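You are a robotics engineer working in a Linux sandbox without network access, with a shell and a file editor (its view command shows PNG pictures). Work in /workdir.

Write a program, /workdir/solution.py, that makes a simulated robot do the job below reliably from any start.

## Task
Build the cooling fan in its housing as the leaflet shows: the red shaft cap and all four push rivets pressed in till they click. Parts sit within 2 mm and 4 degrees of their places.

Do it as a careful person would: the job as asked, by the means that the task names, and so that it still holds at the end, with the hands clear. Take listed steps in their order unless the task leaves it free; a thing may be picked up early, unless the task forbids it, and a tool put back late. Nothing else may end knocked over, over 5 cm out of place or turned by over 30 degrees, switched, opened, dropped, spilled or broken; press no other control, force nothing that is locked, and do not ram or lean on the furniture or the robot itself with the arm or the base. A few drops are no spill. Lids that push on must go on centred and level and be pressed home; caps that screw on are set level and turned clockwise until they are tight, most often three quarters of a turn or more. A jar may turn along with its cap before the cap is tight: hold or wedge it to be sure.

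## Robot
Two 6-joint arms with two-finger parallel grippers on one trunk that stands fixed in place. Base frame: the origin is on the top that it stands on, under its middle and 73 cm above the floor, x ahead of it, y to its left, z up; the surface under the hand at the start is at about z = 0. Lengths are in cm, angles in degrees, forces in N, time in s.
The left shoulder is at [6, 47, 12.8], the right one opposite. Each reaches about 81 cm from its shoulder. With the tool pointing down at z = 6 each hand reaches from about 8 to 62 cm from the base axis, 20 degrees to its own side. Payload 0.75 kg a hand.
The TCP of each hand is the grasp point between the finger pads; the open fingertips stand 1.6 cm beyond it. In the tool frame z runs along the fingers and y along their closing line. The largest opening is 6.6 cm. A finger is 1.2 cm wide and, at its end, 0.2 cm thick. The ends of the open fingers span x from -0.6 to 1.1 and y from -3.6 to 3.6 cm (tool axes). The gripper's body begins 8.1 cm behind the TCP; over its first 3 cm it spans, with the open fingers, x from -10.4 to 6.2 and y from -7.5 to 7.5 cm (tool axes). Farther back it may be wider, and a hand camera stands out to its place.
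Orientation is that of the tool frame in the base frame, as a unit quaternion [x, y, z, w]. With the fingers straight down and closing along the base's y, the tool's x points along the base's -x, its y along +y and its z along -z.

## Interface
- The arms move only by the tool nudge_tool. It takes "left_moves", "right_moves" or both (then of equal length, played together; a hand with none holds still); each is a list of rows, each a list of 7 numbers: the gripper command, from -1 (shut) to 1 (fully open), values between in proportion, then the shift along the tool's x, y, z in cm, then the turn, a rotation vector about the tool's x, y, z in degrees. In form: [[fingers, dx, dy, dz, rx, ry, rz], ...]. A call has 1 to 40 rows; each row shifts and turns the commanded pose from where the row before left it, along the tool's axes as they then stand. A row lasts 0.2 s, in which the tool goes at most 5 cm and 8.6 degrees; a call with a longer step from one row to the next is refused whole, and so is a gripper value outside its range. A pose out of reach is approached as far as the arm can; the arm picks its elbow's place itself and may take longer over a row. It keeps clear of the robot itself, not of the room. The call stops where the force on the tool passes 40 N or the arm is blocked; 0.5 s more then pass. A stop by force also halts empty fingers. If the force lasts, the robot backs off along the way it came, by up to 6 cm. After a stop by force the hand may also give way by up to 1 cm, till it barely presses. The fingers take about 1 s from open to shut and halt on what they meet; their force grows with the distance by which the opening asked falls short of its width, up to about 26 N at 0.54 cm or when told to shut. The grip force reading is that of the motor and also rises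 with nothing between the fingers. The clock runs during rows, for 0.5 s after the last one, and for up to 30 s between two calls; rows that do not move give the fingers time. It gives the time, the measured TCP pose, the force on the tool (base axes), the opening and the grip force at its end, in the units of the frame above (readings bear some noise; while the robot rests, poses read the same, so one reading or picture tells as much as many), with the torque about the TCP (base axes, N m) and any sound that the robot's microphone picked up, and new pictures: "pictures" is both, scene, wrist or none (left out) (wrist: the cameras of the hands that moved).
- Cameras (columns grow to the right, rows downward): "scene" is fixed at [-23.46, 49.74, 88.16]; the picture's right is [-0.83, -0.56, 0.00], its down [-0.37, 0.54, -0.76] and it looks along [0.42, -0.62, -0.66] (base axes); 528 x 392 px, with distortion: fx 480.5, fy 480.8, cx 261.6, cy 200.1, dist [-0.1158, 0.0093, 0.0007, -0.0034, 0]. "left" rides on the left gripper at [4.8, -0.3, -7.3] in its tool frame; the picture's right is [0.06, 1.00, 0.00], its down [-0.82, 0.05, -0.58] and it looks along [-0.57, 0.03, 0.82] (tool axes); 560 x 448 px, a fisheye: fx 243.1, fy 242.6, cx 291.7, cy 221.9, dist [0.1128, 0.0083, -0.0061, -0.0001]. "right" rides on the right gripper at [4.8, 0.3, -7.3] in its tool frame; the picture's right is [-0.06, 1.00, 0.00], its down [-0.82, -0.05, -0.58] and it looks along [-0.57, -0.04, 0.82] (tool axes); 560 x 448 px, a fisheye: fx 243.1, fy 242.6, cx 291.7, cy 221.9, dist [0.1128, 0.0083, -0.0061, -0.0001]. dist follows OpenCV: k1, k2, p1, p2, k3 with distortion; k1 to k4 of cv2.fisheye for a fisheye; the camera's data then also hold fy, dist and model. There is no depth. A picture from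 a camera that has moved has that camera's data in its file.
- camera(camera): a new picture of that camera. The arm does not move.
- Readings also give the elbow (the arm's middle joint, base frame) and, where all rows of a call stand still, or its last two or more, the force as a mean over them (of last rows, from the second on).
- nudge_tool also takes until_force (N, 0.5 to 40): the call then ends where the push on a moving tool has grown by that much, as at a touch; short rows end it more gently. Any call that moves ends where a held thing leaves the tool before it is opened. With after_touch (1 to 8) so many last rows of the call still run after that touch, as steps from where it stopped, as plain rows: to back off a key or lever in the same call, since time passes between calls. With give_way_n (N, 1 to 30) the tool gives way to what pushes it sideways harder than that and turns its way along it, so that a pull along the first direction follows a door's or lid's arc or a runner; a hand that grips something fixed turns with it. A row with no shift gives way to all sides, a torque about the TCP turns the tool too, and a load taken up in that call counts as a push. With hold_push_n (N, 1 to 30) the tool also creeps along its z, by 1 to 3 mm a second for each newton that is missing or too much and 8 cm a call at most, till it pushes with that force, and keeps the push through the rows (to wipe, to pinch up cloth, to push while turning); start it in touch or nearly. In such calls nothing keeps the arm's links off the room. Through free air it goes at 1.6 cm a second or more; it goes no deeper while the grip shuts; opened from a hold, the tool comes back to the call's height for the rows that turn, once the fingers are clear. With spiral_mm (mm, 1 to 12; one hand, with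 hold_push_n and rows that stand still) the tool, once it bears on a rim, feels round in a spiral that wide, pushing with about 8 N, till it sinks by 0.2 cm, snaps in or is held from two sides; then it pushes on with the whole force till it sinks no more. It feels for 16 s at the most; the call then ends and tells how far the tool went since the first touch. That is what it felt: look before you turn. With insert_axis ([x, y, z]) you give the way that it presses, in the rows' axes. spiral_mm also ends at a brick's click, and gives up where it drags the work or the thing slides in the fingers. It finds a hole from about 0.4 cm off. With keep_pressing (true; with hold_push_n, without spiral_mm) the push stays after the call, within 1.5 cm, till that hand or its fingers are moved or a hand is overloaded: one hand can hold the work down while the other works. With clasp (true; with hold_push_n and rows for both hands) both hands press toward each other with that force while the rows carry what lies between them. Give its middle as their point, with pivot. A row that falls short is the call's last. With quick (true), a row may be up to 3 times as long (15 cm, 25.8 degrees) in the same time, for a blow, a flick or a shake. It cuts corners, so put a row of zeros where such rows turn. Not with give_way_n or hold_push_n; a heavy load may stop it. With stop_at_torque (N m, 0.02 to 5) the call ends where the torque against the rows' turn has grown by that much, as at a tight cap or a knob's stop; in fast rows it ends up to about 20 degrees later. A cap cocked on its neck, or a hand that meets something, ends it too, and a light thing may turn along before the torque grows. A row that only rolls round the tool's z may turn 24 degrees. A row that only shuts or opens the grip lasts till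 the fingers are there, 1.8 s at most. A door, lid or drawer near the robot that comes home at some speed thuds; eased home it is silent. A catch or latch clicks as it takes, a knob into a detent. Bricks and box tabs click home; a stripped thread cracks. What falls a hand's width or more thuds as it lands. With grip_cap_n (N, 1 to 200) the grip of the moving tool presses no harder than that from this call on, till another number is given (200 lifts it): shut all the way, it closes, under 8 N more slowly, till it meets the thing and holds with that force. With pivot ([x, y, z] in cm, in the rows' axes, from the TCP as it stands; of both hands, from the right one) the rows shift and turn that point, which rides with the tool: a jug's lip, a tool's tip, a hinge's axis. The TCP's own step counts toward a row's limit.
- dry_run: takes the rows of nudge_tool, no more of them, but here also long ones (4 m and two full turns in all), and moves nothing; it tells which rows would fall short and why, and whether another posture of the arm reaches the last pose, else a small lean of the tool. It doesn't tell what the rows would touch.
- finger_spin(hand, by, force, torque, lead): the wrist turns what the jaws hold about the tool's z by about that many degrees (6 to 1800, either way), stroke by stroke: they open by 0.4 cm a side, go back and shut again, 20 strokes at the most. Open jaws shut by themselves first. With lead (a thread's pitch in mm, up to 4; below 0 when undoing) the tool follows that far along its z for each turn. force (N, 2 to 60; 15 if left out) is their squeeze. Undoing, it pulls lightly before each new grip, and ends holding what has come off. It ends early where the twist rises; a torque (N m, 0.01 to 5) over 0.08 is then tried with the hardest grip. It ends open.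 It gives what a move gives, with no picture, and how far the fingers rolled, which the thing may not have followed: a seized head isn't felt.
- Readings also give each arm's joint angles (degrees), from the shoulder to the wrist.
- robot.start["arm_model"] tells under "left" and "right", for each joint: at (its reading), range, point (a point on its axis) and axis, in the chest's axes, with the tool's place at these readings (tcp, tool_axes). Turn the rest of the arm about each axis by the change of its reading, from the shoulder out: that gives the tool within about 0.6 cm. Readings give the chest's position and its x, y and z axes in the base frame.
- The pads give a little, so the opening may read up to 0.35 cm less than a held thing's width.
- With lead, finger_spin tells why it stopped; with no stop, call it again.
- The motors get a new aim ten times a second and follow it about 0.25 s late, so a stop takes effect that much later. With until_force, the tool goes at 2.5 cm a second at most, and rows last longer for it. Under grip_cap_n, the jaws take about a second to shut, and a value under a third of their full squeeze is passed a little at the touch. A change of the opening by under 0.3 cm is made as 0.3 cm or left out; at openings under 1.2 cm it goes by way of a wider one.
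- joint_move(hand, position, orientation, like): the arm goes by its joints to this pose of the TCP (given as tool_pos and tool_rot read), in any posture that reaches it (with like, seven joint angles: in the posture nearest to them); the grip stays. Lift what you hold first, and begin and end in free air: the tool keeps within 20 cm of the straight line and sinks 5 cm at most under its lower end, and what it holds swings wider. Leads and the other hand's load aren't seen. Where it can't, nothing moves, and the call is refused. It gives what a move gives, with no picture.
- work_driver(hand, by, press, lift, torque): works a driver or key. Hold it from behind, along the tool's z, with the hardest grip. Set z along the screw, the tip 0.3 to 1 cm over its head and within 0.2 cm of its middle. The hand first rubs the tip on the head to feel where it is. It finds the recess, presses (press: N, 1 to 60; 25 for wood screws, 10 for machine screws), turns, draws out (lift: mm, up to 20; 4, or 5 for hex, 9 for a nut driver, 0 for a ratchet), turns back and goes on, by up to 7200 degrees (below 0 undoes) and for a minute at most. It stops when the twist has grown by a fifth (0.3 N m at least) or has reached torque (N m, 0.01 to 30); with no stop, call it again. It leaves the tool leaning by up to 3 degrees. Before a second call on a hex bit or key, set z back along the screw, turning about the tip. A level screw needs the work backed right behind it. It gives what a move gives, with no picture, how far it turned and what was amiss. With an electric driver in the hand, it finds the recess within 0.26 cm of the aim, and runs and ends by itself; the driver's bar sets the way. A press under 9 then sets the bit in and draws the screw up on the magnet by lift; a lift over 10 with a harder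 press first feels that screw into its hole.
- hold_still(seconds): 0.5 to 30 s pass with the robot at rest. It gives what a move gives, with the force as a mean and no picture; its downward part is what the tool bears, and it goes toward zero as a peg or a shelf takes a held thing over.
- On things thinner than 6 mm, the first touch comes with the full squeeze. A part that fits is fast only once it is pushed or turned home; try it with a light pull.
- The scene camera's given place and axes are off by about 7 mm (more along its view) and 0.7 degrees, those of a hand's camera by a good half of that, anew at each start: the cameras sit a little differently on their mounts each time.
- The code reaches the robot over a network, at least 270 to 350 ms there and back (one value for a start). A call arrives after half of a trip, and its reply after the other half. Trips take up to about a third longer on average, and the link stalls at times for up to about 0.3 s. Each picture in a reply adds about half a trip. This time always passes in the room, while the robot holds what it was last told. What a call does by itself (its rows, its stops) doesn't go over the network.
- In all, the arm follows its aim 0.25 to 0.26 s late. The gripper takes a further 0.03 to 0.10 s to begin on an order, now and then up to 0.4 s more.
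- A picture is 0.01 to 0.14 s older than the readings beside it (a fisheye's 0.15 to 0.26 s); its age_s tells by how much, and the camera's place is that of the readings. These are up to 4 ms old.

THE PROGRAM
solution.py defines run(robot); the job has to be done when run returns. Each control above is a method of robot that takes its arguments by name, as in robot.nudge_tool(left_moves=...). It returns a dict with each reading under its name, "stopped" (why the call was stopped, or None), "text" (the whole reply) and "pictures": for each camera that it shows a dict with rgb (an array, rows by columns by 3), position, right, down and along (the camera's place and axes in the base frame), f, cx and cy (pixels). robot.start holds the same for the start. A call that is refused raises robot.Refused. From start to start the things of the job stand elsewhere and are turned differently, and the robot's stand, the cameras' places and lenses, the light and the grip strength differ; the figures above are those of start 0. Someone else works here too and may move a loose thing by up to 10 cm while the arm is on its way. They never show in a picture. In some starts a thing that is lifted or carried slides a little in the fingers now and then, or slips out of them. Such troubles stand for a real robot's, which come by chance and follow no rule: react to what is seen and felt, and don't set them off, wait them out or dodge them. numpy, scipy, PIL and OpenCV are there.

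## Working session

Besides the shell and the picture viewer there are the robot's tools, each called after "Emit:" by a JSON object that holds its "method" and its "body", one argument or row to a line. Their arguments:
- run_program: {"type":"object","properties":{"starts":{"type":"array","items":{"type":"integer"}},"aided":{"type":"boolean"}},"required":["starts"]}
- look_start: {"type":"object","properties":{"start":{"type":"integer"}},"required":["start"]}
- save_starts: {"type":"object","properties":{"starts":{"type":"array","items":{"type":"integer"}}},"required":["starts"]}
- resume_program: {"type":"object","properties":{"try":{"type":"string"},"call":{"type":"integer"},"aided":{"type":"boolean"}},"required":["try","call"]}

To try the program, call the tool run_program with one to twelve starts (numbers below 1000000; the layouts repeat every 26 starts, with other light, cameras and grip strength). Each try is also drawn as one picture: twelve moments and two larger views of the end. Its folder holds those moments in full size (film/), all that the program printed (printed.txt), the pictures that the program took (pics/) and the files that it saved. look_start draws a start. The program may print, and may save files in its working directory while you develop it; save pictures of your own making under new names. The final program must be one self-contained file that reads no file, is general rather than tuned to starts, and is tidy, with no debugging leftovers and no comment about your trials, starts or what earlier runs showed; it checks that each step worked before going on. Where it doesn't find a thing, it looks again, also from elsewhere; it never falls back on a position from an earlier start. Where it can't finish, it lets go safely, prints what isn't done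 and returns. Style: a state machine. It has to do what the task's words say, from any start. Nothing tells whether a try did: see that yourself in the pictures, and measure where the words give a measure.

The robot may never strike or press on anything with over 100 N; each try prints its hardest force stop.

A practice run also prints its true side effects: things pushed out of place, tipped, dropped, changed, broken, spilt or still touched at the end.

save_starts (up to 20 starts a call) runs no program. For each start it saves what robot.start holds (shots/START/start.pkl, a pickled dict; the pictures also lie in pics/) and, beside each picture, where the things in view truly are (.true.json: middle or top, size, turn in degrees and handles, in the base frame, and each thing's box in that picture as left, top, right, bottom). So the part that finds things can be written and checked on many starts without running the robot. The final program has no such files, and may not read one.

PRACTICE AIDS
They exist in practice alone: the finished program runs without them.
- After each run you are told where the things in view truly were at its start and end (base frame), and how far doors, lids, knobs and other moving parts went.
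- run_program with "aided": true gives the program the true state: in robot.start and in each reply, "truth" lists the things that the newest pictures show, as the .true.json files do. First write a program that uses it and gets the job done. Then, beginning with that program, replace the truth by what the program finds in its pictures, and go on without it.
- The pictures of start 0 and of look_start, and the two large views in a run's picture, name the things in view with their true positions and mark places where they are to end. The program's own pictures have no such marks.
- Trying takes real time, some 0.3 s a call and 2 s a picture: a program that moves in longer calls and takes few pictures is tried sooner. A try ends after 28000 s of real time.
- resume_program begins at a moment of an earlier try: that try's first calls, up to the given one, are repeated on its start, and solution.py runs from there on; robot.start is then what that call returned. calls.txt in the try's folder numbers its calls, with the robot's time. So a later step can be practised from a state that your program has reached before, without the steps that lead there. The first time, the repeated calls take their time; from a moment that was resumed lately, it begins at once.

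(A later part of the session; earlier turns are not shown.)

View /tmp/a.png

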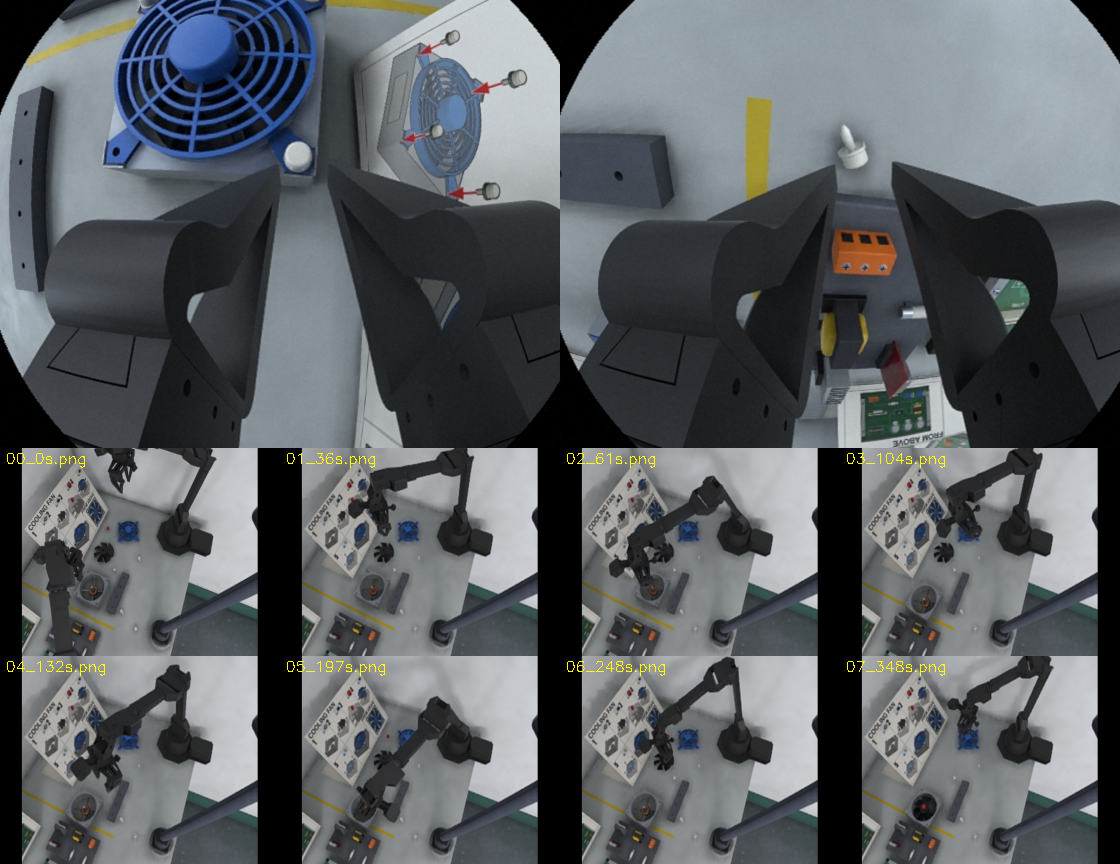

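```bash
cd /workdir; python - <<'EOF'
import cv2, numpy as np, glob
def num(p): return int(p.split('/')[-1].split('_')[0])
fs=sorted(glob.glob('runs/035_start118/pics/*_right.png'), key=num)
print([num(f) for f in fs if 140<num(f)<230])
cv2.imwrite('/tmp/a.png',np.hstack([cv2.imread(f) for f in fs if num(f) in (149,168)]))
EOF
```

```text
[142, 146, 149, 168, 172, 184, 188, 195, 207, 212]
```

View /tmp/a.png

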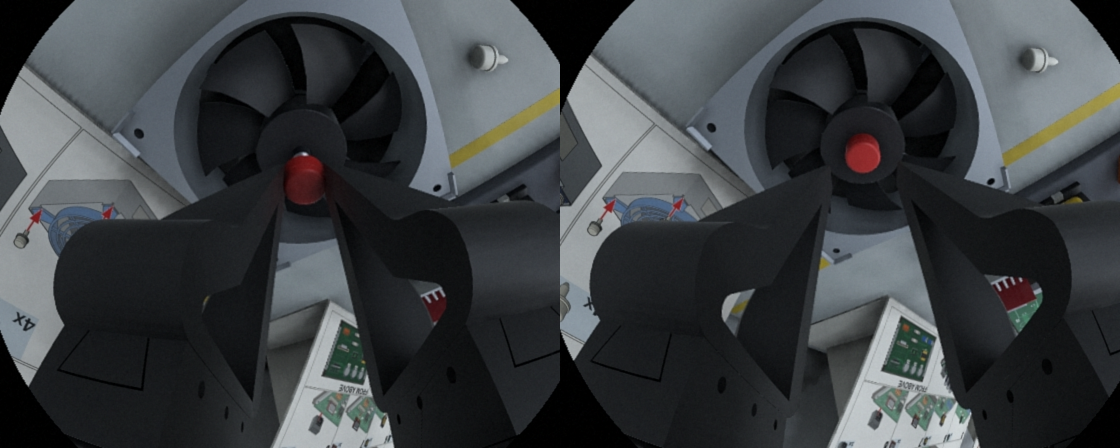

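Emit:
{"method": "run_program", "body": {
  "starts": [120,121,122,123,124,125,126,127,128,129]
}}

```text
start 120: the program ran to its end; ended at 846 s after 471 calls; force stops 0; side effects: none; picture: runs/036_start120/film.png
truly, at the start (base frame, cm): fan housing middle [34.8, -5.1, 2.1], turned -68.0 degrees; fan rotor middle [36.0, -22.2, 1.2], turned -88.0 degrees; finger guard middle [32.4, -37.7, 1.4], turned -56.0 degrees; shaft cap middle [10.5, -5.6, 0.6], turned 37.0 degrees; push rivet middle [13.8, -30.4, 0.7], turned 99.0 degrees; push rivet middle [11.2, -20.1, 0.7], turned -178.0 degrees; push rivet middle [23.1, -8.8, 0.7], turned -97.0 degrees; push rivet middle [15.0, -12.0, 0.7], turned 114.0 degrees; power board leaflet middle [57.4, 35.0, 13.3], turned -90.0 degrees; pink parts pad middle [30.0, 55.5, 0.6], turned -90.0 degrees; cooling fan leaflet middle [55.9, -29.9, 13.3], turned -86.0 degrees; control card middle [36.5, 17.9, 3.2], turned 180.0 degrees; cartridge fuse middle [28.5, 17.8, 1.7], turned -90.0 degrees; cartridge fuse middle [22.5, 17.8, 1.7], turned -90.0 degrees; grey parts pad middle [30.0, 14.5, 1.1], turned -90.0 degrees; finned rectifier middle [37.0, 11.3, 3.0], turned 0.0 degrees
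truly, at the end (base frame, cm): fan housing middle [34.5, -5.7, 2.1], turned -67.0 degrees; fan rotor middle [34.5, -5.7, 2.2], turned -64.0 degrees; finger guard middle [34.5, -5.7, 4.9], turned -67.0 degrees; shaft cap middle [34.5, -5.7, 4.0], turned 15.0 degrees; push rivet middle [27.6, -3.0, 4.0], turned -167.0 degrees; push rivet middle [31.8, -12.6, 4.0], turned 11.0 degrees; push rivet middle [41.4, -8.4, 4.0], turned -78.0 degrees; push rivet middle [37.2, 1.2, 4.0], turned 153.0 degrees; cooling fan leaflet middle [55.9, -29.9, 13.3], turned -86.0 degrees; power board leaflet middle [57.4, 35.0, 13.3], turned -90.0 degrees; pink parts pad middle [30.0, 55.5, 0.6], turned -90.0 degrees; control card middle [36.5, 17.9, 3.2], turned 180.0 degrees; cartridge fuse middle [28.5, 17.8, 1.7], turned -90.0 degrees; cartridge fuse middle [22.5, 17.8, 1.7], turned -90.0 degrees; grey parts pad middle [30.0, 14.5, 1.1], turned -90.0 degrees; finned rectifier middle [37.0, 11.3, 3.0], turned 0.0 degrees
The fan is built.

start 121: the program ran to its end; ended at 754 s after 446 calls; force stops 0; side effects: none; picture: runs/036_start121/film.png
truly, at the start (base frame, cm): fan housing middle [41.3, -3.5, 2.1], turned -23.0 degrees; fan rotor middle [41.9, -22.0, 1.2], turned -95.0 degrees; finger guard middle [27.6, -42.7, 1.4], turned -134.0 degrees; shaft cap middle [42.1, -34.2, 0.6], turned -63.0 degrees; push rivet middle [17.5, -2.3, 0.7], turned -126.0 degrees; push rivet middle [31.1, -27.1, 0.7], turned 102.0 degrees; push rivet middle [29.0, 4.6, 0.7], turned 36.0 degrees; push rivet middle [12.3, 1.5, 0.7], turned 4.0 degrees; board transformer middle [34.0, 11.2, 2.9], turned 0.0 degrees; finned rectifier middle [42.0, 11.3, 3.0],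 turned 0.0 degrees; terminal block middle [27.0, 11.2, 2.0], turned -90.0 degrees; control card middle [41.5, 17.9, 3.2], turned 180.0 degrees; grey parts pad middle [35.0, 14.5, 1.1], turned -90.0 degrees; cartridge fuse middle [33.5, 17.8, 1.7], turned -90.0 degrees; cartridge fuse middle [27.5, 17.8, 1.7], turned -90.0 degrees; rivet rack middle [24.0, -9.0, 0.8], turned -90.0 degrees
truly, at the end (base frame, cm): fan housing middle [35.2, -4.8, 2.1], turned -22.0 degrees; fan rotor middle [35.2, -4.8, 2.2], turned -64.0 degrees; finger guard middle [35.2, -4.8, 4.9], turned 158.0 degrees; shaft cap middle [35.2, -4.8, 4.0], turned -24.0 degrees; push rivet middle [28.4, -7.7, 4.0], turned 113.0 degrees; push rivet middle [42.0, -1.9, 4.0], turned -160.0 degrees; push rivet middle [38.1, -11.6, 4.0], turned -64.0 degrees; push rivet middle [32.3, 2.0, 4.0], turned -74.0 degrees; cooling fan leaflet middle [61.8, -25.0, 13.3], turned -92.0 degrees; pink parts pad middle [35.0, 55.5, 0.6], turned -90.0 degrees; control card middle [41.5, 17.9, 3.2], turned 180.0 degrees; power board leaflet middle [62.4, 35.0, 13.3], turned -90.0 degrees; cartridge fuse middle [33.5, 17.8, 1.7], turned -90.0 degrees; cartridge fuse middle [27.5, 17.8, 1.7], turned -90.0 degrees; grey parts pad middle [35.0, 14.5, 1.1], turned -90.0 degrees; board transformer middle [34.0, 11.2, 2.9], turned 0.0 degrees
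The fan is built.

start 122: the program ran to its end; ended at 728 s after 416 calls; force stops 0; side effects: none; picture: runs/036_start122/film.png
truly, at the start (base frame, cm): fan housing middle [30.8, -4.7, 2.1], turned -88.0 degrees; fan rotor middle [34.3, -23.9, 1.2], turned -96.0 degrees; finger guard middle [12.2, -28.9, 1.4], turned 2.0 degrees; shaft cap middle [26.2, -14.7, 0.6], turned 11.0 degrees; push rivet middle [13.4, -6.6, 0.7], turned -93.0 degrees; push rivet middle [12.6, 0.2, 0.7], turned 136.0 degrees; push rivet middle [17.6, 4.7, 0.7], turned 119.0 degrees; push rivet middle [31.9, -35.6, 0.7], turned 178.0 degrees; pink parts pad middle [30.0, 55.5, 0.6], turned -90.0 degrees; power board leaflet middle [57.4, 35.0, 13.3], turned -90.0 degrees; cooling fan leaflet middle [53.0, -32.5, 13.3], turned -93.0 degrees; control card middle [36.5, 17.9, 3.2], turned 180.0 degrees; cartridge fuse middle [28.5, 17.8, 1.7], turned -90.0 degrees; cartridge fuse middle [22.5, 17.8, 1.7], turned -90.0 degrees; grey parts pad middle [30.0, 14.5, 1.1], turned -90.0 degrees; finned rectifier middle [37.0, 11.3, 3.0], turned 0.0 degrees
truly, at the end (base frame, cm): fan housing middle [30.2, -5.1, 2.1], turned -86.0 degrees; fan rotor middle [30.3, -5.1, 2.2], turned -101.0 degrees; finger guard middle [30.2, -5.0, 4.9], turned -86.0 degrees; shaft cap middle [30.2, -5.1, 4.0], turned 1.0 degrees; push rivet middle [25.4, -10.7, 4.0], turned -50.0 degrees; push rivet middle [35.8, -10.0, 4.0], turned 147.0 degrees; push rivet middle [24.7, -0.2, 4.0], turned -53.0 degrees; push rivet middle [35.1, 0.5, 4.0], turned -129.0 degrees; cooling fan leaflet middle [53.0, -32.5, 13.3], turned -93.0 degrees; pink parts pad middle [30.0, 55.5, 0.6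], turned -90.0 degrees; power board leaflet middle [57.4, 35.0, 13.3], turned -90.0 degrees; control card middle [36.5, 17.9, 3.2], turned 180.0 degrees; cartridge fuse middle [28.5, 17.8, 1.7], turned -90.0 degrees; cartridge fuse middle [22.5, 17.8, 1.7], turned -90.0 degrees; grey parts pad middle [30.0, 14.5, 1.1], turned -90.0 degrees; finned rectifier middle [37.0, 11.3, 3.0], turned 0.0 degrees
The fan is built.

start 123: the program ran to its end; ended at 721 s after 434 calls; force stops 0; side effects: none; picture: runs/036_start123/film.png
truly, at the start (base frame, cm): fan housing middle [29.7, -1.2, 2.1], turned -96.0 degrees; fan rotor middle [36.4, -15.2, 1.2], turned -91.0 degrees; finger guard middle [35.7, -45.3, 1.4], turned 70.0 degrees; shaft cap middle [28.0, -13.0, 0.6], turned -172.0 degrees; push rivet middle [11.3, -8.7, 0.7], turned 58.0 degrees; push rivet middle [29.7, -31.9, 0.7], turned -149.0 degrees; push rivet middle [14.4, -34.4, 0.7], turned 138.0 degrees; push rivet middle [10.1, 0.4, 0.7], turned -122.0 degrees; power board leaflet middle [57.4, 35.0, 13.3], turned -90.0 degrees; pink parts pad middle [30.0, 55.5, 0.6], turned -90.0 degrees; control card middle [36.5, 17.9, 3.2], turned 180.0 degrees; cooling fan leaflet middle [55.7, -13.9, 13.3], turned -85.0 degrees; rivet rack middle [19.0, -9.0, 0.8], turned -90.0 degrees; cartridge fuse middle [28.5, 17.8, 1.7], turned -90.0 degrees; cartridge fuse middle [22.5, 17.8, 1.7], turned -90.0 degrees; finned rectifier middle [37.0, 11.3, 3.0], turned 0.0 degrees
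truly, at the end (base frame, cm): fan housing middle [29.6, -1.5, 2.1], turned -95.0 degrees; fan rotor middle [29.6, -1.6, 2.2], turned -78.0 degrees; finger guard middle [29.6, -1.5, 4.9], turned 175.0 degrees; shaft cap middle [29.6, -1.5, 4.0], turned -162.0 degrees; push rivet middle [24.8, 4.2, 4.0], turned -55.0 degrees; push rivet middle [35.3, 3.2, 4.0], turned -160.0 degrees; push rivet middle [34.3, -7.2, 4.0], turned 120.0 degrees; push rivet middle [23.9, -6.3, 4.0], turned -59.0 degrees; power board leaflet middle [57.4, 35.0, 13.3], turned -90.0 degrees; pink parts pad middle [30.0, 55.5, 0.6], turned -90.0 degrees; cooling fan leaflet middle [55.7, -13.9, 13.3], turned -85.0 degrees; control card middle [36.5, 17.9, 3.2], turned 180.0 degrees; cartridge fuse middle [28.5, 17.8, 1.7], turned -90.0 degrees; cartridge fuse middle [22.5, 17.8, 1.7], turned -90.0 degrees; finned rectifier middle [37.0, 11.3, 3.0], turned 0.0 degrees; grey parts pad middle [30.0, 14.5, 1.1], turned -90.0 degrees
The fan is built.

start 124: the program ran to its end; ended at 693 s after 431 calls; force stops 0; side effects: none; picture: runs/036_start124/film.png
truly, at the start (base frame, cm): fan housing middle [30.2, -0.8, 2.1], turned -92.0 degrees; fan rotor middle [37.4, -22.4, 1.2], turned -107.0 degrees; finger guard middle [29.7, -43.4, 1.4], turned -113.0 degrees; shaft cap middle [28.0, -17.9, 0.6], turned -150.0 degrees; push rivet middle [25.1, -27.6, 0.7], turned -153.0 degrees; push rivet middle [19.2, -24.0, 0.7], turned 34.0 degrees; push rivet middle [25.0, -31.4, 0.7], turned 4.0 degrees; push rivet middle [12.1, -17.2, 0.7], turned -164.0 degrees; pink parts pad middle [30.0, 55.5, 0.6], turned -90.0 degrees; power board leaflet middle [57.4,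 35.0, 13.3], turned -90.0 degrees; control card middle [36.5, 17.9, 3.2], turned 180.0 degrees; cartridge fuse middle [28.5, 17.8, 1.7], turned -90.0 degrees; cartridge fuse middle [22.5, 17.8, 1.7], turned -90.0 degrees; grey parts pad middle [30.0, 14.5, 1.1], turned -90.0 degrees; finned rectifier middle [37.0, 11.3, 3.0], turned 0.0 degrees; board transformer middle [29.0, 11.2, 2.9], turned 0.0 degrees
truly, at the end (base frame, cm): fan housing middle [30.1, -1.0, 2.1], turned -92.0 degrees; fan rotor middle [30.1, -1.0, 2.2], turned -74.0 degrees; finger guard middle [30.1, -1.0, 4.9], turned 178.0 degrees; shaft cap middle [30.1, -1.0, 4.0], turned -136.0 degrees; push rivet middle [24.7, -6.0, 4.0], turned -57.0 degrees; push rivet middle [25.0, 4.5, 4.0], turned -28.0 degrees; push rivet middle [35.5, 4.1, 4.0], turned -42.0 degrees; push rivet middle [35.2, -6.4, 4.0], turned 144.0 degrees; pink parts pad middle [30.0, 55.5, 0.6], turned -90.0 degrees; power board leaflet middle [57.4, 35.0, 13.3], turned -90.0 degrees; cooling fan leaflet middle [57.4, -22.0, 13.3], turned -90.0 degrees; control card middle [36.5, 17.9, 3.2], turned 180.0 degrees; cartridge fuse middle [28.5, 17.8, 1.7], turned -90.0 degrees; cartridge fuse middle [22.5, 17.8, 1.7], turned -90.0 degrees; grey parts pad middle [30.0, 14.5, 1.1], turned -90.0 degrees; finned rectifier middle [37.0, 11.3, 3.0], turned 0.0 degrees
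The fan is built.

start 125: the program ran to its end; ended at 781 s after 490 calls; force stops 0; side effects: none; picture: runs/036_start125/film.png
truly, at the start (base frame, cm): fan housing middle [35.2, -2.2, 2.1], turned -107.0 degrees; fan rotor middle [36.4, -20.4, 1.2], turned -84.0 degrees; finger guard middle [36.4, -35.7, 1.4], turned 83.0 degrees; shaft cap middle [24.8, -21.6, 0.6], turned -31.0 degrees; push rivet middle [24.9, 1.9, 0.7], turned 75.0 degrees; push rivet middle [27.0, -15.6, 0.7], turned -14.0 degrees; push rivet middle [14.1, -34.0, 0.7], turned 90.0 degrees; push rivet middle [12.2, 0.3, 0.7], turned 33.0 degrees; pink parts pad middle [30.0, 55.5, 0.6], turned -90.0 degrees; power board leaflet middle [57.4, 35.0, 13.3], turned -90.0 degrees; control card middle [36.5, 17.9, 3.2], turned 180.0 degrees; cartridge fuse middle [28.5, 17.8, 1.7], turned -90.0 degrees; cartridge fuse middle [22.5, 17.8, 1.7], turned -90.0 degrees; grey parts pad middle [30.0, 14.5, 1.1], turned -90.0 degrees; finned rectifier middle [37.0, 11.3, 3.0], turned 0.0 degrees; cooling fan leaflet middle [55.3, -23.7, 13.3], turned -90.0 degrees
truly, at the end (base frame, cm): fan housing middle [35.1, -2.1, 2.1], turned -106.0 degrees; fan rotor middle [35.1, -2.2, 2.2], turned -73.0 degrees; finger guard middle [35.2, -2.1, 4.9], turned -106.0 degrees; shaft cap middle [35.1, -2.1, 4.0], turned -62.0 degrees; push rivet middle [28.6, -5.8, 4.0], turned -163.0 degrees; push rivet middle [41.6, 1.5, 4.0], turned -143.0 degrees; push rivet middle [38.7, -8.6, 4.0], turned 137.0 degrees; push rivet middle [31.5, 4.3, 4.0], turned -46.0 degrees; pink parts pad middle [30.0, 55.5, 0.6], turned -90.0 degrees; power board leaflet middle [57.4, 35.0, 13.3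], turned -90.0 degrees; cooling fan leaflet middle [55.3, -23.7, 13.3], turned -90.0 degrees; control card middle [36.5, 17.9, 3.2], turned 180.0 degrees; cartridge fuse middle [28.5, 17.8, 1.7], turned -90.0 degrees; cartridge fuse middle [22.5, 17.8, 1.7], turned -90.0 degrees; grey parts pad middle [30.0, 14.5, 1.1], turned -90.0 degrees; finned rectifier middle [37.0, 11.3, 3.0], turned 0.0 degrees
The fan is built.

start 126: the program ran to its end; ended at 728 s after 436 calls; force stops 0; side effects: none; picture: runs/036_start126/film.png
truly, at the start (base frame, cm): fan housing middle [39.0, -3.2, 2.1], turned 54.0 degrees; fan rotor middle [38.7, -20.7, 1.2], turned -110.0 degrees; finger guard middle [39.8, -40.5, 1.4], turned 122.0 degrees; shaft cap middle [14.9, -21.9, 0.6], turned 1.0 degrees; push rivet middle [19.4, -8.6, 0.7], turned -9.0 degrees; push rivet middle [27.3, -3.4, 0.7], turned -8.0 degrees; push rivet middle [22.7, -22.0, 0.7], turned 89.0 degrees; push rivet middle [9.0, -13.0, 0.7], turned 102.0 degrees; board transformer middle [34.0, 11.2, 2.9], turned 0.0 degrees; terminal block middle [27.0, 11.2, 2.0], turned -90.0 degrees; rivet rack middle [24.0, -9.0, 0.8], turned -90.0 degrees; finned rectifier middle [42.0, 11.3, 3.0], turned 0.0 degrees; grey parts pad middle [35.0, 14.5, 1.1], turned -90.0 degrees; cartridge fuse middle [27.5, 17.8, 1.7], turned -90.0 degrees; cartridge fuse middle [33.5, 17.8, 1.7], turned -90.0 degrees; control card middle [41.5, 17.9, 3.2], turned 180.0 degrees
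truly, at the end (base frame, cm): fan housing middle [39.0, -3.0, 2.1], turned 53.0 degrees; fan rotor middle [39.0, -3.0, 2.2], turned -81.0 degrees; finger guard middle [39.0, -2.9, 4.9], turned -127.0 degrees; shaft cap middle [39.0, -3.0, 4.0], turned -35.0 degrees; push rivet middle [31.7, -4.0, 4.0], turned -70.0 degrees; push rivet middle [40.1, -10.3, 4.0], turned -161.0 degrees; push rivet middle [46.4, -1.9, 4.0], turned 147.0 degrees; push rivet middle [38.0, 4.4, 4.0], turned -161.0 degrees; pink parts pad middle [35.0, 55.5, 0.6], turned -90.0 degrees; control card middle [41.5, 17.9, 3.2], turned 180.0 degrees; power board leaflet middle [62.4, 35.0, 13.3], turned -90.0 degrees; cartridge fuse middle [33.5, 17.8, 1.7], turned -90.0 degrees; cooling fan leaflet middle [60.4, -16.7, 13.3], turned -92.0 degrees; cartridge fuse middle [27.5, 17.8, 1.7], turned -90.0 degrees; grey parts pad middle [35.0, 14.5, 1.1], turned -90.0 degrees; board transformer middle [34.0, 11.2, 2.9], turned 0.0 degrees
The fan is built.

start 127: the program ran to its end; ended at 875 s after 533 calls; force stops 0; side effects: none; picture: runs/036_start127/film.png
truly, at the start (base frame, cm): fan housing middle [31.4, -4.3, 2.1], turned -35.0 degrees; fan rotor middle [34.5, -21.5, 1.2], turned -90.0 degrees; finger guard middle [35.3, -35.0, 1.4], turned 93.0 degrees; shaft cap middle [43.7, -0.3, 0.6], turned 166.0 degrees; push rivet middle [12.6, -9.1, 0.7], turned 27.0 degrees; push rivet middle [42.6, -23.3, 0.7], turned 91.0 degrees; push rivet middle [24.6, -15.6, 0.7], turned 3.0 degrees; push rivet middle [25.9, -20.6, 0.7], turned -26.0 degrees; pink parts pad middle [30.0, 55.5, 0.6], turned -90.0 degrees; power board leaflet middle [57.4, 35.0,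 13.3], turned -90.0 degrees; control card middle [36.5, 17.9, 3.2], turned 180.0 degrees; cartridge fuse middle [28.5, 17.8, 1.7], turned -90.0 degrees; cartridge fuse middle [22.5, 17.8, 1.7], turned -90.0 degrees; grey parts pad middle [30.0, 14.5, 1.1], turned -90.0 degrees; finned rectifier middle [37.0, 11.3, 3.0], turned 0.0 degrees; cooling fan leaflet middle [57.4, -22.0, 13.3], turned -90.0 degrees
truly, at the end (base frame, cm): fan housing middle [31.0, -4.5, 2.1], turned -36.0 degrees; fan rotor middle [31.0, -4.5, 2.2], turned -93.0 degrees; finger guard middle [31.0, -4.5, 4.9], turned 54.0 degrees; shaft cap middle [31.0, -4.5, 4.0], turned 177.0 degrees; push rivet middle [32.1, -11.8, 4.0], turned -57.0 degrees; push rivet middle [38.3, -3.4, 4.0], turned 171.0 degrees; push rivet middle [23.6, -5.7, 4.0], turned -2.0 degrees; push rivet middle [29.8, 2.8, 4.0], turned -67.0 degrees; pink parts pad middle [30.0, 55.5, 0.6], turned -90.0 degrees; power board leaflet middle [57.4, 35.0, 13.3], turned -90.0 degrees; cooling fan leaflet middle [57.4, -22.0, 13.3], turned -90.0 degrees; control card middle [36.5, 17.9, 3.2], turned 180.0 degrees; cartridge fuse middle [28.5, 17.8, 1.7], turned -90.0 degrees; cartridge fuse middle [22.5, 17.8, 1.7], turned -90.0 degrees; grey parts pad middle [30.0, 14.5, 1.1], turned -90.0 degrees; finned rectifier middle [37.0, 11.3, 3.0], turned 0.0 degrees
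CHECK: the finger guard is not home
The fan is built.

start 128: the program ran to its end; ended at 710 s after 448 calls; force stops 0; side effects: none; picture: runs/036_start128/film.png
truly, at the start (base frame, cm): fan housing middle [36.6, -4.0, 2.1], turned -87.0 degrees; fan rotor middle [39.5, -18.4, 1.2], turned -85.0 degrees; finger guard middle [24.7, -34.3, 1.4], turned -106.0 degrees; shaft cap middle [42.6, -38.4, 0.6], turned 144.0 degrees; push rivet middle [45.9, -6.4, 0.7], turned -130.0 degrees; push rivet middle [27.0, -11.5, 0.7], turned -79.0 degrees; push rivet middle [17.6, -10.7, 0.7], turned 149.0 degrees; push rivet middle [26.6, 5.1, 0.7], turned -12.0 degrees; board transformer middle [34.0, 11.2, 2.9], turned 0.0 degrees; finned rectifier middle [42.0, 11.3, 3.0], turned 0.0 degrees; terminal block middle [27.0, 11.2, 2.0], turned -90.0 degrees; grey parts pad middle [35.0, 14.5, 1.1], turned -90.0 degrees; control card middle [41.5, 17.9, 3.2], turned 180.0 degrees; cartridge fuse middle [33.5, 17.8, 1.7], turned -90.0 degrees; cartridge fuse middle [27.5, 17.8, 1.7], turned -90.0 degrees; rivet rack middle [24.0, -9.0, 0.8], turned -90.0 degrees
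truly, at the end (base frame, cm): fan housing middle [36.7, -4.7, 2.1], turned -87.0 degrees; fan rotor middle [36.7, -4.7, 2.2], turned -70.0 degrees; finger guard middle [36.7, -4.7, 4.9], turned -177.0 degrees; shaft cap middle [36.7, -4.7, 4.0], turned -169.0 degrees; push rivet middle [42.2, -9.7, 4.0], turned -73.0 degrees; push rivet middle [31.7, -10.2, 4.0], turned -50.0 degrees; push rivet middle [41.7, 0.8, 4.0], turned -153.0 degrees; push rivet middle [31.2, 0.3, 4.0], turned -49.0 degrees; cooling fan leaflet middle [59.8, -23.4, 13.3], turned -86.0 degrees; pink parts pad middle [35.0, 55.5, 0.6], turned -90.0 degrees; power board leaflet middle [62.4, 35.0, 13.3], turned -90.0 degrees; control card middle [41.5, 17.9, 3.2], turned 180.0 degrees; cartridge fuse middle [33.5, 17.8, 1.7], turned -90.0 degrees; cartridge fuse middle [27.5, 17.8, 1.7], turned -90.0 degrees; grey parts pad middle [35.0, 14.5, 1.1], turned -90.0 degrees; board transformer middle [34.0, 11.2, 2.9], turned 0.0 degrees
The fan is built.

start 129: the program ran to its end; ended at 917 s after 509 calls; force stops 0; side effects: none; picture: runs/036_start129/film.png
truly, at the start (base frame, cm): fan housing middle [33.0, -1.6, 2.1], turned -62.0 degrees; fan rotor middle [35.2, -20.1, 1.2], turned -84.0 degrees; finger guard middle [20.2, -28.4, 1.4], turned 13.0 degrees; shaft cap middle [9.0, -12.6, 0.6], turned -130.0 degrees; push rivet middle [26.3, -13.8, 0.7], turned -14.0 degrees; push rivet middle [32.6, -29.3, 0.7], turned 143.0 degrees; push rivet middle [13.8, -14.1, 0.7], turned 30.0 degrees; push rivet middle [37.1, -11.9, 0.7], turned -174.0 degrees; pink parts pad middle [30.0, 55.5, 0.6], turned -90.0 degrees; power board leaflet middle [57.4,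 35.0, 13.3], turned -90.0 degrees; control card middle [36.5, 17.9, 3.2], turned 180.0 degrees; cartridge fuse middle [28.5, 17.8, 1.7], turned -90.0 degrees; cooling fan leaflet middle [55.4, -20.1, 13.3], turned -84.0 degrees; cartridge fuse middle [22.5, 17.8, 1.7], turned -90.0 degrees; grey parts pad middle [30.0, 14.5, 1.1], turned -90.0 degrees; rivet rack middle [19.0, -9.0, 0.8], turned -90.0 degrees
truly, at the end (base frame, cm): fan housing middle [33.2, -2.4, 2.1], turned -62.0 degrees; fan rotor middle [33.2, -2.4, 2.2], turned -72.0 degrees; finger guard middle [33.2, -2.4, 4.9], turned 28.0 degrees; shaft cap middle [33.2, -2.4, 4.0], turned -176.0 degrees; push rivet middle [40.3, -4.5, 4.0], turned -74.0 degrees; push rivet middle [26.1, -0.2, 4.0], turned -9.0 degrees; push rivet middle [31.1, -9.5, 4.0], turned -5.0 degrees; push rivet middle [35.4, 4.8, 4.0], turned -114.0 degrees; pink parts pad middle [30.0, 55.5, 0.6], turned -90.0 degrees; power board leaflet middle [57.4, 35.0, 13.3], turned -90.0 degrees; cooling fan leaflet middle [55.4, -20.1, 13.3], turned -84.0 degrees; control card middle [36.5, 17.9, 3.2], turned 180.0 degrees; cartridge fuse middle [28.5, 17.8, 1.7], turned -90.0 degrees; cartridge fuse middle [22.5, 17.8, 1.7], turned -90.0 degrees; grey parts pad middle [30.0, 14.5, 1.1], turned -90.0 degrees; finned rectifier middle [37.0, 11.3, 3.0], turned 0.0 degrees
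GRASP: stopped in row 4 (right hand): the held thing left the tool; the commanded pose is now the measured one
CARRY: stopped in row 6 (right hand): the held thing left the tool; the commanded pose is now the measured one
The fan is built.
```

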